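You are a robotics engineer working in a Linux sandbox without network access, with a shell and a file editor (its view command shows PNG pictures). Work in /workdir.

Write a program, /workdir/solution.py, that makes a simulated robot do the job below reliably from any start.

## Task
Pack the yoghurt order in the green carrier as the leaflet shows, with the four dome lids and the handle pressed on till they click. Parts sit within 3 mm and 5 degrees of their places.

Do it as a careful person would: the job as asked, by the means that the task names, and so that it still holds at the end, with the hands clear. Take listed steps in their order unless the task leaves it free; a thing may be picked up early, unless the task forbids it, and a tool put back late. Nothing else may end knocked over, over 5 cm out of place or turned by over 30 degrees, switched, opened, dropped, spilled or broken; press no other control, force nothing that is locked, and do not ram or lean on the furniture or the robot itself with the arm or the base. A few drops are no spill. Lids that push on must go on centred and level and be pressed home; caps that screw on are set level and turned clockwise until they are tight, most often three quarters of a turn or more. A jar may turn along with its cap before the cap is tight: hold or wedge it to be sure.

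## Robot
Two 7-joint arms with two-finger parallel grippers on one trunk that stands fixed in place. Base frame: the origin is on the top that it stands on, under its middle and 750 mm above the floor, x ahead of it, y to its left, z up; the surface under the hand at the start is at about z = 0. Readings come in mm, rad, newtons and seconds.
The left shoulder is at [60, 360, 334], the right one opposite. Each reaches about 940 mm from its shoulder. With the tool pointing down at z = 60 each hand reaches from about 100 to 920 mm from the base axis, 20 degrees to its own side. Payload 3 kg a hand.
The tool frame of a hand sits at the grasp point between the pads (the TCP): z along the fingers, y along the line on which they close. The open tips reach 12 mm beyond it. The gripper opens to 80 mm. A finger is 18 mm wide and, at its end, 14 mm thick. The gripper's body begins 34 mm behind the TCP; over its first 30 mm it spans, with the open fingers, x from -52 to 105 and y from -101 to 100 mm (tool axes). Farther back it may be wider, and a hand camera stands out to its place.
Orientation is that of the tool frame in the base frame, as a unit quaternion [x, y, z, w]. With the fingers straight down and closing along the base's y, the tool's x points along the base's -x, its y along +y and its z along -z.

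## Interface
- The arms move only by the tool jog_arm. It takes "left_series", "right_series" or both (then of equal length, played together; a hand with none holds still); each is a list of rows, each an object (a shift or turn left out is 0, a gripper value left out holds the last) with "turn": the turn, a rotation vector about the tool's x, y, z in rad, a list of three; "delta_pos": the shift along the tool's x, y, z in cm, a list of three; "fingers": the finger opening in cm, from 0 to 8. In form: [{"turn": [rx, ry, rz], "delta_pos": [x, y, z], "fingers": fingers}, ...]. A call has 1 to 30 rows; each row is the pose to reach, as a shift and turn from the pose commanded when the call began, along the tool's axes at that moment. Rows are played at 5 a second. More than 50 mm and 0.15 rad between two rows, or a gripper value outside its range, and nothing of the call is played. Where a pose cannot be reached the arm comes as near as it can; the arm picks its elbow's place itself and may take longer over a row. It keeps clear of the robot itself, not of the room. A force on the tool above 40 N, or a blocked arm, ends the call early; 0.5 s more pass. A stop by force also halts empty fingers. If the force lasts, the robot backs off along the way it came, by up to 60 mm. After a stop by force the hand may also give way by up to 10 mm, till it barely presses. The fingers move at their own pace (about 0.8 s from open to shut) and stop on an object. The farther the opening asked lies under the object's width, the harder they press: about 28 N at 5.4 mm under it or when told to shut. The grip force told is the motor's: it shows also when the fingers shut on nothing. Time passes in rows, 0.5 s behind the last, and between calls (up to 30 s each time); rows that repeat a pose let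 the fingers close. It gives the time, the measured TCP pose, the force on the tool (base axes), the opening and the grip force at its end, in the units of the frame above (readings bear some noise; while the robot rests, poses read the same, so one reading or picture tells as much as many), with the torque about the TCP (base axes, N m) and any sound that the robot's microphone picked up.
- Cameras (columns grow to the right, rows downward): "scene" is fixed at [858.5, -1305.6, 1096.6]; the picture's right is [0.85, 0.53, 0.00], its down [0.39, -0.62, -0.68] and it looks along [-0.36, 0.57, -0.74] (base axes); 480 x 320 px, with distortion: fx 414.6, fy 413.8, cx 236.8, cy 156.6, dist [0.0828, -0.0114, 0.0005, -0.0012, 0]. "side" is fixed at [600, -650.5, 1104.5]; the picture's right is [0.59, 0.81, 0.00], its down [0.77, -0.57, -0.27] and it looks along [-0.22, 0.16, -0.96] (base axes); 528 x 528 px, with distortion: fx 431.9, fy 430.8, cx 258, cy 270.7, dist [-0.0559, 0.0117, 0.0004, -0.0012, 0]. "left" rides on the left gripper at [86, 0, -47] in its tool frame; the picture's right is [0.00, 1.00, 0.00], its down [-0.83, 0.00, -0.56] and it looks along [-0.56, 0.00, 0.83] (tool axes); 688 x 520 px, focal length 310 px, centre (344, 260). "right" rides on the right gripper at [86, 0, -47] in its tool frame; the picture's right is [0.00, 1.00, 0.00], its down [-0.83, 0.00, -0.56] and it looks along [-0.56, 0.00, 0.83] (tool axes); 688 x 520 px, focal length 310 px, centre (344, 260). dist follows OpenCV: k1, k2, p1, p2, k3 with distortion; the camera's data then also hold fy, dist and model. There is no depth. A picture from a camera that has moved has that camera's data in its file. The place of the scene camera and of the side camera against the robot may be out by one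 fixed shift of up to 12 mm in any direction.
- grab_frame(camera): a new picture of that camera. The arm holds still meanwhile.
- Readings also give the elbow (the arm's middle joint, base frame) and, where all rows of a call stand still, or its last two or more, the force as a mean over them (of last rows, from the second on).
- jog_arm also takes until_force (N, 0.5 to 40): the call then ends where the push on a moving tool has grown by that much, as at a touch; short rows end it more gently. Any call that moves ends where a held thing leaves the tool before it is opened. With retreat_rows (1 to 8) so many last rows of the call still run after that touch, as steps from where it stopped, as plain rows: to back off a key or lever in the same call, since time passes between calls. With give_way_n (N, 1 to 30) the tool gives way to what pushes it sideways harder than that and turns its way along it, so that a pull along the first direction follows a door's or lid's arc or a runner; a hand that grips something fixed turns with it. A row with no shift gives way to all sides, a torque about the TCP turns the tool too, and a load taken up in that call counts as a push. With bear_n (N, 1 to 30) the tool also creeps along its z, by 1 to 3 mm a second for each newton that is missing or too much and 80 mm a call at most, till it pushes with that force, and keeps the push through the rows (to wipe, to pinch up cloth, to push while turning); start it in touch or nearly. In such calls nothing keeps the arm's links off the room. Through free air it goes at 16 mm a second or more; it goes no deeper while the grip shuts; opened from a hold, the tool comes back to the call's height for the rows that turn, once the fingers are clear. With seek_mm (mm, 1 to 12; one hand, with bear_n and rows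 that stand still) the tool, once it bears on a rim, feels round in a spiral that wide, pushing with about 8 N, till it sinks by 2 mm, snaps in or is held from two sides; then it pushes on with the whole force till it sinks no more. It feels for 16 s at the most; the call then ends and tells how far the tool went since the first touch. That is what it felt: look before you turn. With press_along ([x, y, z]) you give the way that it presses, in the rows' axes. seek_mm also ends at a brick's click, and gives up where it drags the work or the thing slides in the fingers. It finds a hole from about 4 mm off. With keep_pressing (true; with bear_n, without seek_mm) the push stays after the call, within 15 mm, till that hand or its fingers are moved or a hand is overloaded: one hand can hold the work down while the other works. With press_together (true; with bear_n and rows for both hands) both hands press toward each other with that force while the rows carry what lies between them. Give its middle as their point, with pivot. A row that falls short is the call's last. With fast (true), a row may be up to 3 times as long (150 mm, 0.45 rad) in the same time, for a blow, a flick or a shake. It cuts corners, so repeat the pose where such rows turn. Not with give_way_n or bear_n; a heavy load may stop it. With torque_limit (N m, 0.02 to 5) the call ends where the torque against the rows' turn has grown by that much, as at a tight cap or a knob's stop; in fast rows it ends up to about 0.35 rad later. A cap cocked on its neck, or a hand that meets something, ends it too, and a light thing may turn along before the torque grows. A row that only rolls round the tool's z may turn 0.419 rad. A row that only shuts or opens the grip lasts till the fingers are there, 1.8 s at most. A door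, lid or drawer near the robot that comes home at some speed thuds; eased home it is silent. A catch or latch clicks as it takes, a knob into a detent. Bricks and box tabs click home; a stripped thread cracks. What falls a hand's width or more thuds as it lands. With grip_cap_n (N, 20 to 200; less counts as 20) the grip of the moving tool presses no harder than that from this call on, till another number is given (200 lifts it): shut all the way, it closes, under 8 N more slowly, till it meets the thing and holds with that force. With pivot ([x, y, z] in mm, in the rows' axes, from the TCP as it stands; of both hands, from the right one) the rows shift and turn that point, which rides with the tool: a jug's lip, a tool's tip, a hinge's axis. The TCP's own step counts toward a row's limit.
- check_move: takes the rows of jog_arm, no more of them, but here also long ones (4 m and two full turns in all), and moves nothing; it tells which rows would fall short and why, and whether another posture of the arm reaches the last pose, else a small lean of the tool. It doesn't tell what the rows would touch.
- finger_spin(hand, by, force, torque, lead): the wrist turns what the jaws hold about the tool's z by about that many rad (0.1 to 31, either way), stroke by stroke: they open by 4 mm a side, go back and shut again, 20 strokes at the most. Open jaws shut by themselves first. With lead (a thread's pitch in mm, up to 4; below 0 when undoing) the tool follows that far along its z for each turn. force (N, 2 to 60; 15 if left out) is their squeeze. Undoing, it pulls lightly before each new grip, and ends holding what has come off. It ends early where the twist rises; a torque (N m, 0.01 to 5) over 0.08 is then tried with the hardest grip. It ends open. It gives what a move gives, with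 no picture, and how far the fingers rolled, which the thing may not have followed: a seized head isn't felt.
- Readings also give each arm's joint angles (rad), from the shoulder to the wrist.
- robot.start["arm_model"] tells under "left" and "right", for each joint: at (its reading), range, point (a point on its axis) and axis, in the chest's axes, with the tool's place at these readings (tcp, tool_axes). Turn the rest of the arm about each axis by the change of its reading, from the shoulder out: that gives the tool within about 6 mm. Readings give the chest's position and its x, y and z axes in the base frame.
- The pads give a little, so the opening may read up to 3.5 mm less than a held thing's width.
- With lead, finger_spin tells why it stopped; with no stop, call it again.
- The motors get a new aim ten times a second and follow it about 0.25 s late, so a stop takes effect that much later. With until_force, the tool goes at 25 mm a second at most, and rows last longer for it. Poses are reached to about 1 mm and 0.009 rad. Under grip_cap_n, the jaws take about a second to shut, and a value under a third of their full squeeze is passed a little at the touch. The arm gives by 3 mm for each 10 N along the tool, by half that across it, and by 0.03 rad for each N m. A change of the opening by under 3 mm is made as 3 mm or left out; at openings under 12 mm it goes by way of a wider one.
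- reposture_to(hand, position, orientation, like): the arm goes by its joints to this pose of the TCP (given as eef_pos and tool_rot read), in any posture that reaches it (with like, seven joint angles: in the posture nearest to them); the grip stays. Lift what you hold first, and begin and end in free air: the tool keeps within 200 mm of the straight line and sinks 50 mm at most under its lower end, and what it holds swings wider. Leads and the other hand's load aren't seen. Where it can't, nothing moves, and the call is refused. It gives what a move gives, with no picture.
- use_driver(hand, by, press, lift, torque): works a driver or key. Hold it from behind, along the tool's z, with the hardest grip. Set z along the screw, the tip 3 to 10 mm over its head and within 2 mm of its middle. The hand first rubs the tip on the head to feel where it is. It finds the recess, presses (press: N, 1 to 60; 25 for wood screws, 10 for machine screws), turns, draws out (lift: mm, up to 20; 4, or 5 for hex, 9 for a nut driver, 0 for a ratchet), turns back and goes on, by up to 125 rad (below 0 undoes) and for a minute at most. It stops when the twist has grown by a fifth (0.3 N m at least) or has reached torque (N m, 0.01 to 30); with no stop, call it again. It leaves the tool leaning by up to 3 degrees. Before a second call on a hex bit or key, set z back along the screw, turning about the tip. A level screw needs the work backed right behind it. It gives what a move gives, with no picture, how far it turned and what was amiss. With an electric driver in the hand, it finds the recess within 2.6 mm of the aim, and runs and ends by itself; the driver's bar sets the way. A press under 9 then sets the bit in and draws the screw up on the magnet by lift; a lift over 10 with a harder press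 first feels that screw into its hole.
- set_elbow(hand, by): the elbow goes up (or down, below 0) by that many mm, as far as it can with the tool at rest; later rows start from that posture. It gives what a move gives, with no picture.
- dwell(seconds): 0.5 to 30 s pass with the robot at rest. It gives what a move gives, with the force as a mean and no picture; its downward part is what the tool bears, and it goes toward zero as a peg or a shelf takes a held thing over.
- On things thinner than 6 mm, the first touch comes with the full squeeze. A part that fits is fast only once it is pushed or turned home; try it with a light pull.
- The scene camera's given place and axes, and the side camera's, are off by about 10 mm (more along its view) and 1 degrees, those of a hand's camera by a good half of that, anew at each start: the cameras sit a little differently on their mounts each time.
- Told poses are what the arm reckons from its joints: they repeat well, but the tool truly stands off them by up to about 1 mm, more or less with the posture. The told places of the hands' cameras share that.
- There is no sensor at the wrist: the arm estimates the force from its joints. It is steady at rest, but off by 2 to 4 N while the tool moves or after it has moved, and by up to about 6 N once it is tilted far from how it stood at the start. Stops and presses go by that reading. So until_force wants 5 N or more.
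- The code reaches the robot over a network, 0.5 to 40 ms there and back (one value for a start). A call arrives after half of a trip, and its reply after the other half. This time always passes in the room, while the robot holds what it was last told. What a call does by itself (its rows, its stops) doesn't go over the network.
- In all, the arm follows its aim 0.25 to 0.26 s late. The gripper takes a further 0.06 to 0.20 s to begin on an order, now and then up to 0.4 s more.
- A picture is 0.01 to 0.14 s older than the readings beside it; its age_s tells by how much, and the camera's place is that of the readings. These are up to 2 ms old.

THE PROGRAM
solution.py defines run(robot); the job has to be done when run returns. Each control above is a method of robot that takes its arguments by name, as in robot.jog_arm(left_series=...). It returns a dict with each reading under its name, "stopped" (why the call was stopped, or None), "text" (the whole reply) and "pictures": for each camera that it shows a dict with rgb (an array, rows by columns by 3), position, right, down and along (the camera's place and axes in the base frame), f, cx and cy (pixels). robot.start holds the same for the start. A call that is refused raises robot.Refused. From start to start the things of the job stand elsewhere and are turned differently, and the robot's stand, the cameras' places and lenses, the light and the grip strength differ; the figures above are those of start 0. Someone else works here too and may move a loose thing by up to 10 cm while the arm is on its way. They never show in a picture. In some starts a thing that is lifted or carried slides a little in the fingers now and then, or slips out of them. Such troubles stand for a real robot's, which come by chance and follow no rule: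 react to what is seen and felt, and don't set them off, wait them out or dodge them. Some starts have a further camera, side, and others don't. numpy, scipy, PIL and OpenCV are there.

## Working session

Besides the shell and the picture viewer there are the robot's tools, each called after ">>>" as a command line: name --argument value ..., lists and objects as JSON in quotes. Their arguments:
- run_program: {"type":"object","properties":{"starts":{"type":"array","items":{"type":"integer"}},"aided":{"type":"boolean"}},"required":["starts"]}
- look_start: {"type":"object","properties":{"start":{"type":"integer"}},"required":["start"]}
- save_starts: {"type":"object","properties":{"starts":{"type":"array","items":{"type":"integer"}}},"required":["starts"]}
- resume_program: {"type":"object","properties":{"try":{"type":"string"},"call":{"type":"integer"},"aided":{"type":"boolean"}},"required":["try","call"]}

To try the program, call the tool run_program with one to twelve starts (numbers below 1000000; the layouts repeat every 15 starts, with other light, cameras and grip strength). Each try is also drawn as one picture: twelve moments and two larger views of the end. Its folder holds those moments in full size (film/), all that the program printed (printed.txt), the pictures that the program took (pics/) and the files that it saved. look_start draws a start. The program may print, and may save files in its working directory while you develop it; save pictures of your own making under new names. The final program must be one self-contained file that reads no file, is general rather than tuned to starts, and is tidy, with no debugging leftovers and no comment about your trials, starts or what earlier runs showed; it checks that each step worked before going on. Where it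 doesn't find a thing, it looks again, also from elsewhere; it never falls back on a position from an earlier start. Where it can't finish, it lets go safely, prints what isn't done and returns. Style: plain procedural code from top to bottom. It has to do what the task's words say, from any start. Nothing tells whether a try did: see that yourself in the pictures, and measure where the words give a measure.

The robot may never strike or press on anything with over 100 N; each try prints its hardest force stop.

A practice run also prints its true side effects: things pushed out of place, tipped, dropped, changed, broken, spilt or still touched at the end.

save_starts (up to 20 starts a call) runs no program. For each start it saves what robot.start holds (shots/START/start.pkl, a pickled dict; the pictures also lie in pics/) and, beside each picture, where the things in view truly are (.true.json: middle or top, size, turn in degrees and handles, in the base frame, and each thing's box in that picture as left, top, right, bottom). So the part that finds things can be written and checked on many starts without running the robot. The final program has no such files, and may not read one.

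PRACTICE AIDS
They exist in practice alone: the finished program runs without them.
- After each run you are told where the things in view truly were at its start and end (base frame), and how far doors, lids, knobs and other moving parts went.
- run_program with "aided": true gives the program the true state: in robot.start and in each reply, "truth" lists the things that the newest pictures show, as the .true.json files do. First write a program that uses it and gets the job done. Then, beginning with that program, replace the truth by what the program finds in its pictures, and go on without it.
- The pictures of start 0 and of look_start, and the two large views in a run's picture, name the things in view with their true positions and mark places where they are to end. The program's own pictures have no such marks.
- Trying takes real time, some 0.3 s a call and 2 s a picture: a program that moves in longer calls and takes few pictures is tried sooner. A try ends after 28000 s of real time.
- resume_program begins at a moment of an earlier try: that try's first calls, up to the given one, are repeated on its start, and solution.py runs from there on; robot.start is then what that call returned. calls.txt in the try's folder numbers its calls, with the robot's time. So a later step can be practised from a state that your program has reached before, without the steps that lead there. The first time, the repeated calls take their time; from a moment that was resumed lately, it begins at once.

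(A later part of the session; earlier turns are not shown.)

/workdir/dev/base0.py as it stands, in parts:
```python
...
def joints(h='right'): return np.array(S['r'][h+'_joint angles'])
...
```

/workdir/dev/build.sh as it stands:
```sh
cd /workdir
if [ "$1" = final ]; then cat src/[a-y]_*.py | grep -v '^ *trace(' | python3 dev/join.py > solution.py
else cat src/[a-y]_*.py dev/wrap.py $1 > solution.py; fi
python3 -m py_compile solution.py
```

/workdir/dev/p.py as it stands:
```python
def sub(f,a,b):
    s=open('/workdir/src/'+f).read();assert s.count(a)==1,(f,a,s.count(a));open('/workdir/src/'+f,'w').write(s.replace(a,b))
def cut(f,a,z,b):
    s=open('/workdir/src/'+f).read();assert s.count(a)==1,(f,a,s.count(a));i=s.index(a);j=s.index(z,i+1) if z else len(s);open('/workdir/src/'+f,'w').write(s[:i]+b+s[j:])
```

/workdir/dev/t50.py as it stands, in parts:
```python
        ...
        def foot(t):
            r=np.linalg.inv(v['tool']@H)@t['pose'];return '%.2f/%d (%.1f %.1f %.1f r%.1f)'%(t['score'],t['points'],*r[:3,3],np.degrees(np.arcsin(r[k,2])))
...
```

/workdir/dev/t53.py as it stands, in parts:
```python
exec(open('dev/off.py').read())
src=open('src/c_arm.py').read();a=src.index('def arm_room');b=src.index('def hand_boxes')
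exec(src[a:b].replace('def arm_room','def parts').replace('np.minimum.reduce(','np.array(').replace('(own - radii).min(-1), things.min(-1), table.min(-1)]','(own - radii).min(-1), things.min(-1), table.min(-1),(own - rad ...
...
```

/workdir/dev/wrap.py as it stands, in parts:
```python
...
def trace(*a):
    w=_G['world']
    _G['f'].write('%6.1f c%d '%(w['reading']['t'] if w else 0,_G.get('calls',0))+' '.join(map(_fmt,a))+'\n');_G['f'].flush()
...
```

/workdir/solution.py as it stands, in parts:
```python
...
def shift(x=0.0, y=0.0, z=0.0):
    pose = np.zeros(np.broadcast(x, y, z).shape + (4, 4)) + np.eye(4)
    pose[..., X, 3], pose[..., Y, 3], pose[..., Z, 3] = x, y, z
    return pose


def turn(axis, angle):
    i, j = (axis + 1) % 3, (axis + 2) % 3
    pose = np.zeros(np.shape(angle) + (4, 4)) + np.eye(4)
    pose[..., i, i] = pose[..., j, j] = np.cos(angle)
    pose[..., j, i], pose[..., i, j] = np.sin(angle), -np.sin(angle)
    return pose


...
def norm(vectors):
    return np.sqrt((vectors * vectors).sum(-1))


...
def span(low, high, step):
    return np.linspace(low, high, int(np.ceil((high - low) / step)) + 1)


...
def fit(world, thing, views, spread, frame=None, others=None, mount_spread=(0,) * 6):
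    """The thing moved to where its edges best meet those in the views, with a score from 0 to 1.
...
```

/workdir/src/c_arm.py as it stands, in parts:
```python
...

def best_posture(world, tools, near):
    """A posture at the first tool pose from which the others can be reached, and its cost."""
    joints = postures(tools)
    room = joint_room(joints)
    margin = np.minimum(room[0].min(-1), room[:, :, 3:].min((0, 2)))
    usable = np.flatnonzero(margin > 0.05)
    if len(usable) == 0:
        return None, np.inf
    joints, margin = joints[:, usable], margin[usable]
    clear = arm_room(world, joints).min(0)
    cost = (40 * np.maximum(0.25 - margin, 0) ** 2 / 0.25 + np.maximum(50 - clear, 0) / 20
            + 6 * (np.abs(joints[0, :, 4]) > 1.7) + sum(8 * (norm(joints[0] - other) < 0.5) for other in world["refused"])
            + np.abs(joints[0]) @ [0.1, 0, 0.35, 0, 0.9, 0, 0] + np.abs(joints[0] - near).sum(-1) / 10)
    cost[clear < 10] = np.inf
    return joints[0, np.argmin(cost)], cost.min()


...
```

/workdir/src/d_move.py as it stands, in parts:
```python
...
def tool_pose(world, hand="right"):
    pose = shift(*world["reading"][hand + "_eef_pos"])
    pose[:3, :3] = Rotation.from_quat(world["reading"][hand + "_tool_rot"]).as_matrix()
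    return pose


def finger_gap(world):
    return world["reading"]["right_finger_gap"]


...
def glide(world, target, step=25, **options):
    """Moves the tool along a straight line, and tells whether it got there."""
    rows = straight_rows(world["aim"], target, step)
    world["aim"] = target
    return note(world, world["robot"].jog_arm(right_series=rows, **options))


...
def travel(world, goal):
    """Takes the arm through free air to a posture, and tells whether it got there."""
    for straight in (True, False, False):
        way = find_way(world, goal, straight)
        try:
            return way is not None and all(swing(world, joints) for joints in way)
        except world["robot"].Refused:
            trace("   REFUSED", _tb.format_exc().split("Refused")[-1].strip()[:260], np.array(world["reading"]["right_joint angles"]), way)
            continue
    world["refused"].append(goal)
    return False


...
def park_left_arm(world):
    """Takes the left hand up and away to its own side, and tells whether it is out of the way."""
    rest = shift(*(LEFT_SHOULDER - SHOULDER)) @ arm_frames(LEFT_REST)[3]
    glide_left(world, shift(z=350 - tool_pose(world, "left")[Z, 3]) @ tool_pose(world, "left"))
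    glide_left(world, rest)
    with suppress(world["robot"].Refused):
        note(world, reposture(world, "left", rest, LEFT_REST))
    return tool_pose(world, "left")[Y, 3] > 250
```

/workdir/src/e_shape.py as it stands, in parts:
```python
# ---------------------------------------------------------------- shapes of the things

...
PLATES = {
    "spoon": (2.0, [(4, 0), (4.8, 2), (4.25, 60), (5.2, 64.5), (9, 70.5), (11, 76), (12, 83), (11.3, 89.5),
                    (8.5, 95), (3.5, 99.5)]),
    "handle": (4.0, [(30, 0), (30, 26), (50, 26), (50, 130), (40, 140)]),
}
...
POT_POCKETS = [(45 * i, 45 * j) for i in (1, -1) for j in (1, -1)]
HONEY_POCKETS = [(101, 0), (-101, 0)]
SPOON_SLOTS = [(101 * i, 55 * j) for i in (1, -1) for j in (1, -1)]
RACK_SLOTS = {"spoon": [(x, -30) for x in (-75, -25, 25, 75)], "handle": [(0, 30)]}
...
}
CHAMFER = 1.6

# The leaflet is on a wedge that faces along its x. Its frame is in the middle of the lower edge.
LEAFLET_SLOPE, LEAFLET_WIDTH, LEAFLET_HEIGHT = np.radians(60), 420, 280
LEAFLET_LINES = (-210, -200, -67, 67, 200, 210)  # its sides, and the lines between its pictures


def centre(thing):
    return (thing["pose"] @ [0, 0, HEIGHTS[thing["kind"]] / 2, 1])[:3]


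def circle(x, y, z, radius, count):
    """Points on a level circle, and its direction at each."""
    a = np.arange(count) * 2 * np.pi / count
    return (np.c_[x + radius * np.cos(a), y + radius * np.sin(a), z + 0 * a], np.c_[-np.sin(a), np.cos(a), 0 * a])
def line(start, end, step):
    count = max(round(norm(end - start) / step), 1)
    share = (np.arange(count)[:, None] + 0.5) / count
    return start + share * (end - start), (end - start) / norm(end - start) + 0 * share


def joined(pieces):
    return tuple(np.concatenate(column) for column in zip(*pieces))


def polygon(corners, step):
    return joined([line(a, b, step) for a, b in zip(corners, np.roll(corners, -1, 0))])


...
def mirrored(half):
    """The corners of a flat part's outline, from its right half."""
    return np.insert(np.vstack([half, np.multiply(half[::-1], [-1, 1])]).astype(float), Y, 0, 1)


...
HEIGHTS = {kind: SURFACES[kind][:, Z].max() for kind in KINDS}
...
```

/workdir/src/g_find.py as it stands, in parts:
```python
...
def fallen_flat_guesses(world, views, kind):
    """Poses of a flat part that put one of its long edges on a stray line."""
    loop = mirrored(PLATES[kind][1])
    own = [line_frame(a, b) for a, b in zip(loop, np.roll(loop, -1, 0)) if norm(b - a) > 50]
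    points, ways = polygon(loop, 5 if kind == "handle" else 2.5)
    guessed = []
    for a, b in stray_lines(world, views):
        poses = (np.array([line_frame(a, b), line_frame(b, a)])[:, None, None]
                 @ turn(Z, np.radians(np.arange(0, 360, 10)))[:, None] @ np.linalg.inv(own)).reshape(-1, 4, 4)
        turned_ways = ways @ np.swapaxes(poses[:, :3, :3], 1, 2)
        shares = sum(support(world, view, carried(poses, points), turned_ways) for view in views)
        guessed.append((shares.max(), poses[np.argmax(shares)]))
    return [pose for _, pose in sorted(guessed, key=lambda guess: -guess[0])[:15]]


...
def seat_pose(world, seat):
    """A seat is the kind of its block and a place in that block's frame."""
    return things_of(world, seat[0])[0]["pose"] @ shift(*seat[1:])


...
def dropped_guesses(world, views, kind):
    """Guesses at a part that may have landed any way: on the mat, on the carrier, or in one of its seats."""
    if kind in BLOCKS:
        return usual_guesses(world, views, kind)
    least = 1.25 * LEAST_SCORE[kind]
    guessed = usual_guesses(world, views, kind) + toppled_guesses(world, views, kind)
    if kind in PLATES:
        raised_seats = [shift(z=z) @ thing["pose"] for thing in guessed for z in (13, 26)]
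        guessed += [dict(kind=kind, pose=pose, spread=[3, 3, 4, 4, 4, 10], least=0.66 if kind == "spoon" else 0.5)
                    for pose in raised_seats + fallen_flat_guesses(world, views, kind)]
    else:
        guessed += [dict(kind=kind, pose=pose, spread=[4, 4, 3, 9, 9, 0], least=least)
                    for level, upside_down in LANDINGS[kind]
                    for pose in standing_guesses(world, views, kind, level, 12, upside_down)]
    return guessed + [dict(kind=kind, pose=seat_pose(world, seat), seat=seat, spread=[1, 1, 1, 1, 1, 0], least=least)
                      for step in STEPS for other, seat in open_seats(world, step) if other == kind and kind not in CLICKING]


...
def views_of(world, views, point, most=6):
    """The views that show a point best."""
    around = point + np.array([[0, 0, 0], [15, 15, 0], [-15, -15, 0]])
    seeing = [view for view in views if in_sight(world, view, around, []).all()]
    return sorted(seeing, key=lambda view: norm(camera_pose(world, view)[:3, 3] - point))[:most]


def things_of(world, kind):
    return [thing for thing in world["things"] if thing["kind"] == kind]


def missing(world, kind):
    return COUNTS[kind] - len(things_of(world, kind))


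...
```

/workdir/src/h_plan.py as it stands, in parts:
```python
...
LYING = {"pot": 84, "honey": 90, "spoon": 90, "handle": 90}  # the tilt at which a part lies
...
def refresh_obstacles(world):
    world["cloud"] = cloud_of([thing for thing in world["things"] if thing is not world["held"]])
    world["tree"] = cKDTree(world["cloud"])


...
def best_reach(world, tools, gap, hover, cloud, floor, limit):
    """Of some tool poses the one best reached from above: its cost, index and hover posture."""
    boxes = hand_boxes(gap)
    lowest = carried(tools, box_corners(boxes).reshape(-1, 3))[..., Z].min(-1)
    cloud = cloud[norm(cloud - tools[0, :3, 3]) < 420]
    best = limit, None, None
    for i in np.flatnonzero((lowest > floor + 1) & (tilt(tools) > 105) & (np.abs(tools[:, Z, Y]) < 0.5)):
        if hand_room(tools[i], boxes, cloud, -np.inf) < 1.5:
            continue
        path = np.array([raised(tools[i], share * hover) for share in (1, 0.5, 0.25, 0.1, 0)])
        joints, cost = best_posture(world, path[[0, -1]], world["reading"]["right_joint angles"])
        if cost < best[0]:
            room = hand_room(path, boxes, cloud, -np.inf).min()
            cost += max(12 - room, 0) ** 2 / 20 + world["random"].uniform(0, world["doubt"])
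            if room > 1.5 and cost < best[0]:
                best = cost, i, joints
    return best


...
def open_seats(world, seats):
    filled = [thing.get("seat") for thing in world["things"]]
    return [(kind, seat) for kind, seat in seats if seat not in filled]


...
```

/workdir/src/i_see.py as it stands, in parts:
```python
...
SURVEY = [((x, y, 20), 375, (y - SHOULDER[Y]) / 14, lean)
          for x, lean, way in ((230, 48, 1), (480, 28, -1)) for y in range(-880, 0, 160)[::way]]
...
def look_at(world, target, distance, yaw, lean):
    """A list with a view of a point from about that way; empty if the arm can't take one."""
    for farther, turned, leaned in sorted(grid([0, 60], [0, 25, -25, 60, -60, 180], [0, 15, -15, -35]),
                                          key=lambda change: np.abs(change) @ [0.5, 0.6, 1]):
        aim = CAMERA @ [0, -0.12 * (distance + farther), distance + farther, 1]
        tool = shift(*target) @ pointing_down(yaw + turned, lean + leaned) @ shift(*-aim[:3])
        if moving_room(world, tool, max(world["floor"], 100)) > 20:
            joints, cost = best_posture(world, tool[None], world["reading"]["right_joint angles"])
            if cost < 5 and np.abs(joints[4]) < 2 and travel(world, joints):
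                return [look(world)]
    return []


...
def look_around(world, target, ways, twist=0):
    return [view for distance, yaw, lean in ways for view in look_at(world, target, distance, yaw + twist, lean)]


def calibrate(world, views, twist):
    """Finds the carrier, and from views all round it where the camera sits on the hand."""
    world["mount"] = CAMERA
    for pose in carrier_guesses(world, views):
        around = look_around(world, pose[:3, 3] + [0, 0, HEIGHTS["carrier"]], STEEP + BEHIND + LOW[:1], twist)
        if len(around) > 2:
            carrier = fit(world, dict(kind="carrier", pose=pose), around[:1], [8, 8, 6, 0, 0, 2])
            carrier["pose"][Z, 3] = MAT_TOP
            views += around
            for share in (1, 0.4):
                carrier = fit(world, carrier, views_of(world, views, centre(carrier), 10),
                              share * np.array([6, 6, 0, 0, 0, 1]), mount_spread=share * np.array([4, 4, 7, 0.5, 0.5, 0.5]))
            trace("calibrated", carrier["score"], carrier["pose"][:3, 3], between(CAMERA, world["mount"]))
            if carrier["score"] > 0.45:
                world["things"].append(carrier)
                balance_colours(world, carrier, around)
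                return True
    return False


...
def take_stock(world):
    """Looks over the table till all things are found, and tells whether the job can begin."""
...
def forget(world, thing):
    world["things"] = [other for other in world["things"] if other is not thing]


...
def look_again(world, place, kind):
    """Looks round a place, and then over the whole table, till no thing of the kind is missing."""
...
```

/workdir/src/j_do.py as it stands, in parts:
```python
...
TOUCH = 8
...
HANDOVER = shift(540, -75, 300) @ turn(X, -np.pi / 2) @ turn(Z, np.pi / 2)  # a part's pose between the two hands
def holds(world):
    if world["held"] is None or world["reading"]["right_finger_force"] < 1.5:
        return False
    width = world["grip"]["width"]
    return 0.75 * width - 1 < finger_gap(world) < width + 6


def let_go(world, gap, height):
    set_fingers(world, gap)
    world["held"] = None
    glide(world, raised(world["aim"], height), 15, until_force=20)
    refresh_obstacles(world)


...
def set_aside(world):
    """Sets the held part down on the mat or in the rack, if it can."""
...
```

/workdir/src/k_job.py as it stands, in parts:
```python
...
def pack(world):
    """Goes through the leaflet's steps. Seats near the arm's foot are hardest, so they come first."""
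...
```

```bash
cd /workdir; cat src/j_do.py src/k_job.py
```

```text
# ---------------------------------------------------------------- taking and placing a part

TOUCH = 8
CLICKING, PRESSES = ("lid", "handle"), (22, 30)
HANDOVER = shift(540, -75, 300) @ turn(X, -np.pi / 2) @ turn(Z, np.pi / 2)  # a part's pose between the two hands


def holds(world):
    if world["held"] is None or world["reading"]["right_finger_force"] < 1.5:
        return False
    width = world["grip"]["width"]
    return 0.75 * width - 1 < finger_gap(world) < width + 6


def let_go(world, gap, height):
    set_fingers(world, gap)
    world["held"] = None
    glide(world, raised(world["aim"], height), 15, until_force=20)
    refresh_obstacles(world)


def see_held(world, view):
    """Measures how the part sits in the fingers, where it may slide and turn. A lid goes oval there."""
    part, bare, tool = world["held"], [dict(view, held=[])], view["tool"]
    if not is_flat(world["grip"]):
        squash = max(1 - finger_gap(world) / 59, 0) * (part["kind"] == "lid")
        shape = np.diag([1 + 0.18 * squash, 1 - squash, 1, 1])
        rock, bias = (2, 1) if part["kind"] in PLATES else (0.7, 1.4)
        poses = tool @ turn(Y, np.radians([0, 5, -5, 10, -10, 18, -18])) @ world["in_hand"] @ shape
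        before = scored(world, dict(part, pose=poses[0]), bare, [])
        seen = fit(world, before, bare, [1.5, 0.5, 1.5, rock, 2, rock], tool, [])
        slid = best_fit(world, part, poses, bare, [3, 0.6, 3, rock, 3.5, rock], tool, [])
        if slid["score"] * min(slid["points"] / (seen["points"] + 1), 1) > bias * seen["score"] + 0.03:
            seen = slid
        seen["pose"] = seen["pose"] @ np.linalg.inv(shape)
        trace("held", before["score"], seen["score"], seen["points"], *turned(np.linalg.inv(view["tool"]) @ seen["pose"], world["in_hand"], part), finger_gap(world), world["reading"]["right_finger_force"], truth(world, seen), "SLID" * (seen is slid))
        if seen["points"] > 14 and seen["score"] > max(0.3, before["score"] + 0.12 * (part["kind"] in PLATES)):
            world["in_hand"] = np.linalg.inv(tool) @ seen["pose"]
    part["pose"] = tool @ world["in_hand"]
    trace("   in hand", truth(world, part))


def is_flat(grip):
    """Whether a grip is on the faces of a flat part, so that the camera sees the part edge-on."""
    return grip["width"] < 10


def pick(world, plan):
    """Takes a part and lifts it, and tells whether it is in the hand."""
    part, grip = plan["part"], plan["grip"]
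    part["pose"] = plan["tool"] @ np.linalg.inv(grip["pose"])
    set_fingers(world, grip["opening"])
    if not travel(world, plan["joints"]):
        return False
    for height in (32, 0):
        view = look(world)
        if block_of(part):
            follow(world, block_of(part), [view])
        seen = fit(world, part, [view], [0, 0.7, 0, 0.7, 0, 0.3] if is_flat(grip) else small_spread(part))
        trace("see", seen["score"], seen["points"], centre(seen) - centre(part), tilt(seen["pose"]), truth(world, seen))
        if part["kind"] == "lid" and height:
            inverse = fit(world, dict(part, pose=part["pose"] @ flipped("lid")), [view], [4, 4, 4, 10, 10, 0])
            if inverse["score"] > max(seen["score"] + 0.05, LEAST_SCORE["lid"]):
                trace("other way up", inverse["score"], tilt(inverse["pose"]))
                part.update(inverse)
                return False
        if not is_there(world, seen, [view], 0.5 if part["kind"] in PLATES else 0.8):
            let_go(world, grip["opening"], 5 if height else HOVER - 32)
            return False
        part.update(seen)
        target = raised(part["pose"] @ grip["pose"], height)
        glide(world, target, 8, until_force=TOUCH + 2)
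        if norm(between(world["aim"], target)[0]) > 4:
            let_go(world, grip["opening"], 40)
            return False
    if "feels" in grip:
        glide(world, shift(z=-11) @ target, 1, until_force=TOUCH - 2)
        trace("felt", tool_pose(world)[Z, 3] - target[Z, 3], world["reading"]["right_contact_force"])
    set_fingers(world, 0)
    world.update(held=part, grip=grip, in_hand=np.linalg.inv(world["aim"]) @ part["pose"])
    trace("gripped", finger_gap(world), world["reading"]["right_finger_force"])
    if not holds(world):
        let_go(world, grip["opening"], HOVER)
        return False
    part.pop("seat", None)
    refresh_obstacles(world)
    glide(world, raised(world["aim"], HOVER), 12)
    trace("lifted", finger_gap(world), world["reading"]["right_finger_force"])
    if holds(world):
        see_held(world, look(world))
    return holds(world)


def bring(world, goals):
    """Carries the held part till it hovers over a goal, and gives the plan for setting it there."""
    for attempt in range(4):
        plan = plan_place(world, world["held"], dict(world["grip"], pose=np.linalg.inv(world["in_hand"])), goals, 45)
        trace("bring", plan and (round(plan["cost"], 1), plan["drop"], plan["joints"]))
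        if plan and travel(world, plan["joints"]) and holds(world):
            return dict(plan, in_hand=world["in_hand"])
        if plan is None or not holds(world):
            break
        glide(world, shift(z=30) @ world["aim"], 10, until_force=2 * TOUCH)
        world["doubt"] += 2
    return None


def aim_at_seat(world, seat, view):
    """Where the view puts a seat: in the carrier, or on what is packed below it."""
    pose = seat_pose(world, seat)
    below = [thing for thing in world["things"] if thing.get("seat", ())[:3] == seat[:3]]
    if below:
        top = max(below, key=lambda thing: thing["seat"][3])
        seen = fit(world, top, [view], [1, 1, 0.5, 0, 0, 0])
        trace("below", seen["score"], seen["points"], centre(seen) - centre(top), (top["pose"] - pose)[:2, 3])
        if seen["score"] > 0.3 and seen["points"] > 25:
            top["pose"] = seen["pose"]
        pose[:2, 3] = top["pose"][:2, 3]
    return pose


def line_up(world, plan, height, nudge=0):
    """Looks at the held part and its seat, and moves it to a height over the seat.

    A nudge is an angle by which the part's foot is swung. Gives the tool's pose for the part to be
    home; None if the part or the seat's block is gone, or if the part has turned since the plan was made.
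    """
    view = look(world)
    if not holds(world):
        return None
    see_held(world, view)
    if not follow(world, block_of(plan["goal"]), [view]) or norm(between(plan["in_hand"], world["in_hand"])[1]) > 0.1:
        return None
    stance = np.linalg.inv(plan["goal"]["poses"][0]) @ plan["pose"]
    target = aim_at_seat(world, plan["goal"]["seat"], view) @ stance @ np.linalg.inv(turn(Y, nudge) @ world["in_hand"])
    glide(world, shift(z=height) @ target, 8, until_force=TOUCH + 2)
    return target


def push_home(world, target, clicking):
    """Lowers the held part into its seat, and tells whether it went all the way, or else clicked."""
    clicks = world["clicks"]
    glide(world, shift(z=3 * clicking) @ target, 2.5, until_force=TOUCH)
    trace("inserted", tool_pose(world)[Z, 3] - target[Z, 3], world["reading"]["right_contact_force"], finger_gap(world))
    if not clicking:
        return tool_pose(world)[Z, 3] - target[Z, 3] < 4.5 and holds(world)
    for force in PRESSES:
        if world["clicks"] == clicks and tool_pose(world)[Z, 3] - target[Z, 3] < (12 if force == PRESSES[0] else 6):
            glide(world, shift(z=-force / 2 - 3) @ target, 1, until_force=force)
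            trace("pressed", force, tool_pose(world)[Z, 3] - target[Z, 3], world["reading"]["right_contact_force"], finger_gap(world))
            glide(world, tool_pose(world), 3)
    return world["clicks"] > clicks


def insert(world, plan):
    """Puts the held part into its seat, and tells whether it went home. A flat part may have to feel for its slot."""
    kind = world["held"]["kind"]
    entry = SEAT_DEPTH[kind] - plan["drop"] + 6
    nudges = [0, 0]
    if kind in PLATES:
        step = 3.5 / world["grip"]["pose"][Z, 3]
        nudges += [side * angle for angle in np.arange(step, 0.3 if is_flat(world["grip"]) else 1.5 * step, step)
                   for side in (1, -1)]
    if line_up(world, plan, entry) is None:
        return False
    for nudge in nudges:
        target = line_up(world, plan, entry, nudge)
        if target is None:
            return False
        if push_home(world, target, kind in CLICKING and block_of(plan["goal"]) == "carrier"):
            world["held"]["pose"] = shift(z=-plan["drop"]) @ target @ turn(Y, nudge) @ world["in_hand"]
            return True
        glide(world, shift(z=entry + 4) @ target, 6)
    return False


def sits_in(world, part, seat):
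    off = between(seat_pose(world, seat), part["pose"])[0]
    slack = 4.5 if part["kind"] in PLATES else 3
    return norm(off[:2]) < slack and abs(off[Z]) < slack and tilt(part["pose"]) < 5


def confirm(world, part, seat):
    """Looks whether a part that was let go sits in its seat."""
    for second_look in (False, True):
        views = look_around(world, centre(part), STEEP) if second_look else [look(world)]
        if views and follow(world, seat[0], views):
            seen = fit(world, part, views, small_spread(part))
            trace("confirm", seen["score"], seen["points"], between(seat_pose(world, seat), seen["pose"])[0], tilt(seen["pose"]), truth(world, seen))
            if is_there(world, seen, views) and sits_in(world, seen, seat):
                part["pose"][:2, 3] = seen["pose"][:2, 3]
                return True
    return False


def set_aside(world):
    """Sets the held part down on the mat or in the rack, if it can."""
    part = world["held"]
    plan = bring(world, spare_goals(world, part))
    if plan and block_of(plan["goal"]):
        seat_held(world, plan["goal"]["seat"])
    elif plan:
        see_held(world, look(world))
        target = plan["pose"] @ np.linalg.inv(world["in_hand"])
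        glide(world, shift(z=8) @ target, 8, until_force=TOUCH + 2)
        if glide(world, shift(z=-12) @ target, 1.5, until_force=TOUCH - 2):
            glide(world, shift(z=HOVER) @ target, 8)
        else:
            part["pose"] = tool_pose(world) @ world["in_hand"]
            trace("set aside", centre(part), tilt(part["pose"]))
            let_go(world, world["grip"]["opening"], HOVER)


def drag_clear(world, part):
    """Draws a lying flat part out to where there is more room, with the shut fingers pressed on it."""
    plan = plan_drag(world, part)
    set_fingers(world, 0)
    if plan and travel(world, plan["joints"]):
        trace("drag", centre(part), plan["way"])
        if glide(world, plan["tool"], 8, until_force=TOUCH + 2):
            glide(world, shift(z=-15) @ plan["tool"], 1, until_force=TOUCH - 2)
            glide(world, shift(z=-2.5) @ world["aim"], 2)
            trace("bearing", tool_pose(world)[:3, 3], world["reading"]["right_contact_force"])
            glide(world, shift(*plan["way"]) @ world["aim"], 5, until_force=3 * TOUCH)
            part["pose"] = shift(*(tool_pose(world) - plan["tool"])[:2, 3]) @ part["pose"]
        glide(world, shift(z=HOVER) @ world["aim"], 12)


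def hand_over(world, grip):
    """Lets the left hand take the held part by a grip, and tells whether it has it."""
    part = world["held"]
    joints, _ = best_posture(world, HANDOVER[None] @ np.linalg.inv(world["in_hand"]), world["reading"]["right_joint angles"])
    if joints is None or not travel(world, joints) or not holds(world):
        return False
    see_held(world, look(world))
    taking = part["pose"] @ turn(Z, -np.pi / 2) @ grip["pose"]
    set_fingers(world, grip["opening"], "left")
    if glide_left(world, taking @ shift(z=-70)) and glide_left(world, taking, 6, until_force=TOUCH + 2):
        set_fingers(world, 0, "left")
        trace("left grip", world["reading"]["left_finger_gap"], finger_gap(world))
        if world["reading"]["left_finger_gap"] > 0.7 * grip["width"]:
            set_fingers(world, world["grip"]["opening"])
            world["held"] = None
        else:
            set_fingers(world, grip["opening"], "left")
    glide_left(world, taking @ shift(z=-170), 20)
    return world["held"] is None


def turn_over(world):
    """Hands a part that is held by its foot to the left hand, which stands it upright on the mat."""
    part = world["held"]
    grip = grips(dict(part, pose=np.eye(4)))[0]
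    tools = [shift(*spot, MAT_TOP) @ turn(Z, yaw) @ grip["pose"] for spot in spare_spots(world, part, LEFT_SHOULDER)
             for yaw in (0, -0.5, 0.5, -1) if norm(spot - LEFT_SHOULDER[:2]) < 750]
    tools = [tool for tool in tools if hand_room(tool, hand_boxes(grip["opening"]), world["cloud"], 0) > 12]
    trace("turn over", len(tools))
    if tools and hand_over(world, grip):
        look_at(world, (400, -750, 20), 375, 0, 30)
        for tool in tools[:5]:
            if glide_left(world, shift(z=220) @ tool, 25):
                break
        down = tool_pose(world, "left")
        down[Z, 3] = tool[Z, 3]
        glide_left(world, shift(z=15) @ down, 20, until_force=TOUCH + 4)
        glide_left(world, shift(z=-12) @ down, 1.5, until_force=TOUCH - 2)
        part["pose"] = tool_pose(world, "left") @ np.linalg.inv(grip["pose"])
        set_fingers(world, grip["opening"], "left")
    park_left_arm(world)


def seat_held(world, seat):
    """Puts the held part into a seat and lets go, and tells whether it sits there."""
    part = world["held"]
    for attempt in range(3):
        place = bring(world, [seat_goal(world, part["kind"], seat)])
        if place and insert(world, place):
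            let_go(world, world["grip"]["width"] + LOOSE, place["hover"])
            clicked = part["kind"] in CLICKING and seat[0] == "carrier"
            if clicked or confirm(world, part, seat):
                part["seat"] = seat
            break
        if not place or not holds(world):
            break
        glide(world, shift(z=HOVER) @ world["aim"], 8)
        look_again(world, seat_pose(world, seat)[:3, 3], seat[0])
    return "seat" in part


def transfer(world, kind, seat):
    """One try at filling a seat. A part that can't go there at once is moved to a better place."""
    plan = plan_next(world, kind, seat)
    if plan is None:
        trace("no plan", kind)
        parts = sorted(unpacked(world, kind), key=lambda part: "seat" in part)
        if parts and kind in PLATES and tilt(parts[0]["pose"]) > 55 and world["doubt"] > 0:
            drag_clear(world, parts[0])
        return look_again(world, centre(parts[0]) if parts else seat_pose(world, seat)[:3, 3], kind)
    part = plan["part"]
    trace("PLAN", kind, seat[1:3], centre(part), tilt(part["pose"]), "cost", plan["cost"], "lean", np.degrees(np.arctan2(plan["grip"]["pose"][Z, X], -plan["grip"]["pose"][Z, Z])), "w", plan["grip"]["width"], "feels" * ("feels" in plan["grip"]), "drop", plan.get("place", {}).get("drop"), "place" in plan and plan["place"]["goal"].get("seat") == seat)
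    if pick(world, plan):
        if "place" not in plan:
            turn_over(world)
        elif plan["place"]["goal"].get("seat") == seat and seat_held(world, seat):
            return
        for attempt in range(3):
            if holds(world):
                set_aside(world)
        if holds(world):
            glide(world, shift(z=-world["aim"][Z, 3]) @ world["aim"], 5, until_force=TOUCH)
    if world["held"]:
        trace("LOST", finger_gap(world), world["reading"]["right_finger_force"], tool_pose(world)[:3, 3])
        part["pose"] = tool_pose(world) @ world["in_hand"]
        let_go(world, world["grip"]["opening"], 20)
        forget(world, part)
    look_again(world, centre(part), kind)
# ---------------------------------------------------------------- the job

# The leaflet's steps: each part's kind and its seat.
STEPS = [
    [("pot", ("carrier", x, y, 4)) for x, y in POT_POCKETS],
    [("berry" if x * y > 0 else "granola", ("carrier", x, y, 56.3)) for x, y in POT_POCKETS],
    [("lid", ("carrier", x, y, 60.5)) for x, y in POT_POCKETS],
    [("honey", ("carrier", x, y, 12.5)) for x, y in HONEY_POCKETS],
    [("spoon", ("carrier", x, y, 6)) for x, y in SPOON_SLOTS],
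    [("handle", ("carrier", 0, 0, 8))],
]


def pack(world):
    """Goes through the leaflet's steps. Seats near the arm's foot are hardest, so they come first."""
    for step in STEPS:
        for kind, seat in sorted(step, key=lambda item: norm(seat_pose(world, item[1])[:2, 3] - SHOULDER[:2])):
            for attempt in range(7):
                if open_seats(world, [(kind, seat)]) and world["vain_searches"] < 3:
                    world["doubt"] = attempt / 2
                    transfer(world, kind, seat)
        if open_seats(world, step):
            return


def run(robot):
    world = dict(robot=robot, reading=robot.start, clicks=0, doubt=0, vain_searches=0, floor=160, things=[], held=None,
                 refused=[], balance=np.ones(3), random=np.random.default_rng(0))
    world["aim"] = tool_pose(world)
    refresh_obstacles(world)
    glide(world, shift(z=max(330 - world["aim"][Z, 3], 0)) @ world["aim"])
    glide(world, shift(x=max(300 - world["aim"][X, 3], 0)) @ world["aim"])
    if park_left_arm(world) and take_stock(world):
        pack(world)
        look_at(world, centre(things_of(world, "carrier")[0]), 380, 0, 34)
    left = [kind for step in STEPS for kind, _ in open_seats(world, step)]
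    print("Not packed: " + ", ".join(left) if left else "The order is packed.")
```

```bash
cd /workdir; cp -r src /tmp/src_before_tidy; cat dev/p.py dev/join.py; sh dev/build.sh final; awk 'length>120{print FILENAME": "FNR": "length": "$0}' solution.py; python3 -m pyflakes --version; python3 -m pycodestyle --version; wc solution.py
```

```text
def sub(f,a,b):
    s=open('/workdir/src/'+f).read();assert s.count(a)==1,(f,a,s.count(a));open('/workdir/src/'+f,'w').write(s.replace(a,b))
def cut(f,a,z,b):
    s=open('/workdir/src/'+f).read();assert s.count(a)==1,(f,a,s.count(a));i=s.index(a);j=s.index(z,i+1) if z else len(s);open('/workdir/src/'+f,'w').write(s[:i]+b+s[j:])
import sys,re
s=sys.stdin.read()
s=re.sub(r'\n+(# -{10,})',r'\n\n\n\1',s)
sys.stdout.write(s)
solution.py: 195: 122:             + 6 * (np.abs(joints[0, :, 4]) > 1.7) + sum(8 * (norm(joints[0] - other) < 0.5) for other in world["refused"])
solution.py: 449: 121:         points, ways = joined([line(a, b, 4 if abs(a - b)[Z] > 20 else 1.5) for a, b in zip(loop, np.roll(loop, -1, 0))])
solution.py: 497: 124:         return np.vstack([polygon(mirrored(half) * [share, 1, 1] + [0, y, 0], 6)[0] for y in (thickness / 2, -thickness / 2)
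solution.py: 889: 121:     return [("rack", side * x, side * y, 4) for side in (1, -1) for x, y in RACK_SLOTS[kind] if things_of(world, "rack")]
solution.py: 935: 125:                       for step in STEPS for other, seat in open_seats(world, step) if other == kind and kind not in CLICKING]
solution.py: 941: 124:     normals = np.where(points[:, 2:] > HEIGHTS[thing["kind"]], [0, 0, 1], points * [1, 1, 0] / norm(points[:, :2])[:, None])
solution.py: 1083: 126:         guessed = [dict(kind="leaflet", pose=foot @ shift(y=np.median(best @ foot[:3, Y]) + y)) for y in range(-120, 121, 20)]
solution.py: 1104: 126: FOOT_GRIPS = {"pot": (22, 46, 70), "berry": (14, 57, 76), "granola": (14, 57, 76), "lid": (13, 62, 80), "honey": (18, 34, 54)}
solution.py: 1290: 124:     """Goals where a part can be left to be taken again: in the rack, on its foot, or else lying with its top to the arm."""
solution.py: 1298: 122:             lying = turn(Y, np.radians(LYING[kind])) @ turn(Z, np.pi / 2 * (kind in PLATES)) @ shift(z=-HEIGHTS[kind] / 2)
solution.py: 1366: 123:     return [view for target, distance, yaw, lean in SURVEY for view in look_at(world, target, distance, yaw + twist, lean)]
solution.py: 1384: 124:                               share * np.array([6, 6, 0, 0, 0, 1]), mount_spread=share * np.array([4, 4, 7, 0.5, 0.5, 0.5]))
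solution.py: 1727: 125:     joints, _ = best_posture(world, HANDOVER[None] @ np.linalg.inv(world["in_hand"]), world["reading"]["right_joint angles"])
 1845 11497 88230 solution.py
python3.13: No module named pyflakes
python3.13: No module named pycodestyle
```

```bash
cd /workdir; cat > /tmp/e.py <<'EOF'
exec(open('/workdir/dev/p.py').read())
# --- arm
sub('c_arm.py','''            + 6 * (np.abs(joints[0, :, 4]) > 1.7) + sum(8 * (norm(joints[0] - other) < 0.5) for other in world["refused"])
            + np.abs(joints[0]) @ [0.1, 0, 0.35, 0, 0.9, 0, 0] + np.abs(joints[0] - near).sum(-1) / 10)
''','''            + 6 * (np.abs(joints[0, :, 4]) > 1.7) + np.abs(joints[0]) @ [0.1, 0, 0.35, 0, 0.9, 0, 0]
            + np.abs(joints[0] - world["reading"]["right_joint angles"]).sum(-1) / 10
            + sum(8 * (norm(joints[0] - other) < 0.5) for other in world["refused"]))
''')
sub('c_arm.py','def best_posture(world, tools, near):','def best_posture(world, tools):')
sub('h_plan.py','best_posture(world, path[[0, -1]], world["reading"]["right_joint angles"])','best_posture(world, path[[0, -1]])')
sub('i_see.py','best_posture(world, tool[None], world["reading"]["right_joint angles"])','best_posture(world, tool[None])')
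sub('j_do.py','best_posture(world, HANDOVER[None] @ np.linalg.inv(world["in_hand"]), world["reading"]["right_joint angles"])','best_posture(world, HANDOVER[None] @ np.linalg.inv(world["in_hand"]))')
# --- move
cut('d_move.py','        try:\n            return way is not None','    world["refused"].append(goal)','''        with suppress(world["robot"].Refused):
            return way is not None and all(swing(world, joints) for joints in way)
''')
# --- shapes
sub('e_shape.py','''def polygon(corners, step):
    return joined([line(a, b, step) for a, b in zip(corners, np.roll(corners, -1, 0))])
''','''def sides(corners):
    return zip(corners, np.roll(corners, -1, 0))


def polygon(corners, step):
    return joined([line(a, b, step) for a, b in sides(corners)])
''')
sub('e_shape.py','for a, b in zip(loop, np.roll(loop, -1, 0))])','for a, b in sides(loop)])')
sub('g_find.py','for a, b in zip(loop, np.roll(loop, -1, 0)) if','for a, b in sides(loop) if')
sub('e_shape.py','''        return np.vstack([polygon(mirrored(half) * [share, 1, 1] + [0, y, 0], 6)[0] for y in (thickness / 2, -thickness / 2)
                          for share in span(0, 1, 12 / np.max(half, 0)[0])[1:]])
''','''        return np.vstack([polygon(mirrored(half) * [share, 1, 1] + [0, side * thickness / 2, 0], 6)[0]
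                          for side in (1, -1) for share in span(0, 1, 12 / np.max(half, 0)[0])[1:]])
''')
sub('e_shape.py','''CHAMFER = 1.6

''','''CHAMFER = 1.6

# The leaflet's steps: each part's kind and its seat, which is a kind of block and a place in that block's frame.
STEPS = [
    [("pot", ("carrier", x, y, 4)) for x, y in POT_POCKETS],
    [("berry" if x * y > 0 else "granola", ("carrier", x, y, 56.3)) for x, y in POT_POCKETS],
    [("lid", ("carrier", x, y, 60.5)) for x, y in POT_POCKETS],
    [("honey", ("carrier", x, y, 12.5)) for x, y in HONEY_POCKETS],
    [("spoon", ("carrier", x, y, 6)) for x, y in SPOON_SLOTS],
    [("handle", ("carrier", 0, 0, 8))],
]
CLICKING = ("lid", "handle")

''')
sub('e_shape.py','# ---------------------------------------------------------------- shapes of the things','# ---------------------------------------------------------------- the things, their shapes and their seats')
cut('k_job.py',"# The leaflet's steps",'def pack(world)','\n')
sub('j_do.py','''TOUCH = 8
CLICKING, PRESSES = ("lid", "handle"), (22, 30)
''','''TOUCH = 8  # the force that counts as a touch, in N
PRESSES = (22, 30)  # the forces to try in turn till a part clicks
''')
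# --- find
sub('g_find.py','''    return [("rack", side * x, side * y, 4) for side in (1, -1) for x, y in RACK_SLOTS[kind] if things_of(world, "rack")]
''','''    """The slots for a kind, with the rack either way round."""
    slots = RACK_SLOTS[kind] if things_of(world, "rack") else []
    return [("rack", side * x, side * y, 4) for side in (1, -1) for x, y in slots]
''')
sub('g_find.py','''    """A seat is the kind of its block and a place in that block's frame."""
''','')
sub('g_find.py','''    return guessed + [dict(kind=kind, pose=seat_pose(world, seat), seat=seat, spread=[1, 1, 1, 1, 1, 0], least=least)
                      for step in STEPS for other, seat in open_seats(world, step) if other == kind and kind not in CLICKING]
''','''    if kind not in CLICKING:
        guessed += [dict(kind=kind, pose=seat_pose(world, seat), seat=seat, spread=[1, 1, 1, 1, 1, 0], least=least)
                    for step in STEPS for other, seat in open_seats(world, step) if other == kind]
    return guessed
''')
sub('g_find.py','''    normals = np.where(points[:, 2:] > HEIGHTS[thing["kind"]], [0, 0, 1], points * [1, 1, 0] / norm(points[:, :2])[:, None])
''','''    outward = points * [1, 1, 0] / norm(points[:, :2])[:, None]
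    normals = np.where(points[:, 2:] > HEIGHTS[thing["kind"]], [0, 0, 1], outward)
''')
sub('g_find.py','''        guessed = [dict(kind="leaflet", pose=foot @ shift(y=np.median(best @ foot[:3, Y]) + y)) for y in range(-120, 121, 20)]
''','''        middle = foot @ shift(y=np.median(best @ foot[:3, Y]))
        guessed = [dict(kind="leaflet", pose=middle @ shift(y=y)) for y in range(-120, 121, 20)]
''')
# --- plan
sub('h_plan.py','''FOOT_GRIPS = {"pot": (22, 46, 70), "berry": (14, 57, 76), "granola": (14, 57, 76), "lid": (13, 62, 80), "honey": (18, 34, 54)}
''','''FOOT_GRIPS = {"pot": (22, 46, 70), "berry": (14, 57, 76), "granola": (14, 57, 76), "lid": (13, 62, 80),
              "honey": (18, 34, 54)}
''')
sub('h_plan.py','"""Goals where a part can be left to be taken again: in the rack, on its foot, or else lying with its top to the arm."""','"""Where a part can be left to be taken again: in the rack, on its foot, or else lying with its top to the arm."""')
sub('h_plan.py','''            lying = turn(Y, np.radians(LYING[kind])) @ turn(Z, np.pi / 2 * (kind in PLATES)) @ shift(z=-HEIGHTS[kind] / 2)
''','''            lying = (turn(Y, np.radians(LYING[kind])) @ turn(Z, np.pi / 2 * (kind in PLATES))
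                     @ shift(z=-HEIGHTS[kind] / 2))
''')
# --- see
sub('i_see.py','''    return [view for target, distance, yaw, lean in SURVEY for view in look_at(world, target, distance, yaw + twist, lean)]
''','''    return [view for target, *way in SURVEY for view in look_around(world, target, [way], twist)]
''')
sub('i_see.py','''            for share in (1, 0.4):
                carrier = fit(world, carrier, views_of(world, views, centre(carrier), 10),
                              share * np.array([6, 6, 0, 0, 0, 1]), mount_spread=share * np.array([4, 4, 7, 0.5, 0.5, 0.5]))
''','''            for share in (1, 0.4):
                spread, mount_spread = share * np.array([[6, 6, 0, 0, 0, 1], [4, 4, 7, 0.5, 0.5, 0.5]])
                near = views_of(world, views, centre(carrier), 10)
                carrier = fit(world, carrier, near, spread, mount_spread=mount_spread)
''')
# --- do: one place for letting go of a part that can't be placed
sub('j_do.py','''        for attempt in range(3):
            if holds(world):
                set_aside(world)
        if holds(world):
            glide(world, shift(z=-world["aim"][Z, 3]) @ world["aim"], 5, until_force=TOUCH)
    if world["held"]:
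        trace("LOST", finger_gap(world), world["reading"]["right_finger_force"], tool_pose(world)[:3, 3])
        part["pose"] = tool_pose(world) @ world["in_hand"]
        let_go(world, world["grip"]["opening"], 20)
        forget(world, part)
    look_again(world, centre(part), kind)
''','''        for attempt in range(3):
            if holds(world):
                set_aside(world)
    free_hand(world)
    look_again(world, centre(part), kind)
''')
sub('j_do.py','''def transfer(world, kind, seat):''','''def free_hand(world):
    """Lowers what the hand still holds till it touches, and lets go. That part, or one that fell, counts as missing."""
    part = world["held"]
    if holds(world):
        glide(world, shift(z=-world["aim"][Z, 3]) @ world["aim"], 5, until_force=TOUCH)
    if part:
        trace("LOST", finger_gap(world), world["reading"]["right_finger_force"], tool_pose(world)[:3, 3])
        part["pose"] = tool_pose(world) @ world["in_hand"]
        let_go(world, world["grip"]["opening"], 20)
        forget(world, part)


def transfer(world, kind, seat):''')
cut('k_job.py','def run(robot):',None,'''def clear_the_table(world):
    """Takes both hands up and out of the way, and tells whether they are."""
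    glide(world, shift(z=max(330 - world["aim"][Z, 3], 0)) @ world["aim"])
    glide(world, shift(x=max(300 - world["aim"][X, 3], 0)) @ world["aim"])
    return park_left_arm(world)


def run(robot):
    world = dict(robot=robot, reading=robot.start, clicks=0, doubt=0, vain_searches=0, floor=160, things=[], held=None,
                 refused=[], balance=np.ones(3), random=np.random.default_rng(0))
    world["aim"] = tool_pose(world)
    refresh_obstacles(world)
    try:
        if clear_the_table(world) and take_stock(world):
            pack(world)
            look_at(world, centre(things_of(world, "carrier")[0]), 380, 0, 34)
    except robot.Refused as refusal:
        print("The robot refused a move:", refusal)
        world["aim"] = tool_pose(world)
        free_hand(world)
    left = [kind for step in STEPS for kind, _ in open_seats(world, step)]
    print("Not packed: " + ", ".join(left) if left else "The order is packed.")
''')
sub('k_job.py','def clear_the_table(world):','def raise_hands(world):')
sub('k_job.py','if clear_the_table(world) and','if raise_hands(world) and')
EOF
python3 /tmp/e.py; cat >> dev/wrap.py <<'EOF'
_swing=swing
def swing(world,joints):
    try: return _swing(world,joints)
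    except world['robot'].Refused as e:
        trace('   REFUSED',str(e)[:260],np.array(world['reading']['right_joint angles']),joints);raise
EOF
grep -n "best_posture" dev/*.py | head; sh dev/build.sh final; awk 'length>120{print FILENAME": "FNR": "length": "$0}' solution.py; cat src/k_job.py; cat dev/dg.py
```

```text
dev/survey.py:17:        q,c=best_posture(w,T[None],np.array(w['reading']['right_joint angles']))
dev/t3.py:11:        t0=time.time();T=view_pose(*a);g,c=best_posture(w,T[None],q)
dev/t59.py:8:            T=H@turn(X,np.pi)@pointing_down(0,lean);q,c=best_posture(w,T[None],[0,0,0,2,0,1,0]);o.append(c)
dev/x1.py:14:        q,c=best_posture(world,T[None],world['reading']['right_joint angles'])
# ---------------------------------------------------------------- the job


def pack(world):
    """Goes through the leaflet's steps. Seats near the arm's foot are hardest, so they come first."""
    for step in STEPS:
        for kind, seat in sorted(step, key=lambda item: norm(seat_pose(world, item[1])[:2, 3] - SHOULDER[:2])):
            for attempt in range(7):
                if open_seats(world, [(kind, seat)]) and world["vain_searches"] < 3:
                    world["doubt"] = attempt / 2
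                    transfer(world, kind, seat)
        if open_seats(world, step):
            return


def raise_hands(world):
    """Takes both hands up and out of the way, and tells whether they are."""
    glide(world, shift(z=max(330 - world["aim"][Z, 3], 0)) @ world["aim"])
    glide(world, shift(x=max(300 - world["aim"][X, 3], 0)) @ world["aim"])
    return park_left_arm(world)


def run(robot):
    world = dict(robot=robot, reading=robot.start, clicks=0, doubt=0, vain_searches=0, floor=160, things=[], held=None,
                 refused=[], balance=np.ones(3), random=np.random.default_rng(0))
    world["aim"] = tool_pose(world)
    refresh_obstacles(world)
    try:
        if raise_hands(world) and take_stock(world):
            pack(world)
            look_at(world, centre(things_of(world, "carrier")[0]), 380, 0, 34)
    except robot.Refused as refusal:
        print("The robot refused a move:", refusal)
        world["aim"] = tool_pose(world)
        free_hand(world)
    left = [kind for step in STEPS for kind, _ in open_seats(world, step)]
    print("Not packed: " + ", ".join(left) if left else "The order is packed.")
import sys,glob,re
import numpy as np
def nums(s): return [float(x) for x in re.findall(r'-?\d+\.\d*',s)]
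for d in sorted(glob.glob('/workdir/runs/%03d_*'%int(sys.argv[1]))):
    if len(sys.argv)>2 and d.split('start')[1] not in sys.argv[2:]: continue
    print('==',d.split('/')[-1]);plan=None;last=None;v=0;ref=0;prevp=None
    for l in open(d+'/log.txt'):
        l=re.sub(r'\s+',' ',l).replace('[ ','[').strip();t=l.split(' ')
        if len(t)<3: continue
        k=t[2];show=False
        if k=='view': v=t[3];continue
        if k=='PLAN':
            key=l.split('PLAN')[1].split('[')[0];c=float(l.split('cost ')[1].split()[0])
            show=key==prevp or c>10 or l.endswith('False');prevp=key;plan=t[3]
        elif k=='stock': show='{}' not in l
        elif k=='see': show=float(t[3])<.3 or np.abs(nums(l.split('[')[1])[:3]).max()>3.5
        elif k=='held': show=float(t[4])<.3 or np.abs(nums(l.split('[')[1])[:3]).max()>3.2 or np.abs(nums(l.split('[')[2])[:3]).max()>4
        elif k=='inserted': show=float(t[3])>(5 if plan in('lid','handle') else 3.2)
        elif k=='confirm': show=float(t[3])<.35 or np.abs(nums(l.split('[')[1])[:3]).max()>2.2
        elif k in('carrier','rack'): show=float(t[3])<.42 or np.abs(nums(l.split('[')[1])[:3]).max()>2.2
        elif k=='!':
            show='snap' not in l and not ('FORCE' in l and last in('carrier','below') )
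        elif k=='REFUSED': ref+=1
        elif k in('SLIP','LOST','DROP','other','turn','cands2','gone','no','NO','set') or 'Traceback' in l: show=True
        elif k=='bring': show='None' in l
        last=k
        if show: print('  %s v%s %s: %s'%(t[1],v,plan,' '.join(t[2:]).replace('stopped in row','row')[:125]))
    if ref: print('  refusals',ref)
```

```bash
cd /workdir; sh dev/build.sh; tail -5 solution.py
```

```text
_swing=swing
def swing(world,joints):
    try: return _swing(world,joints)
    except world['robot'].Refused as e:
        trace('   REFUSED',str(e)[:260],np.array(world['reading']['right_joint angles']),joints);raise
```

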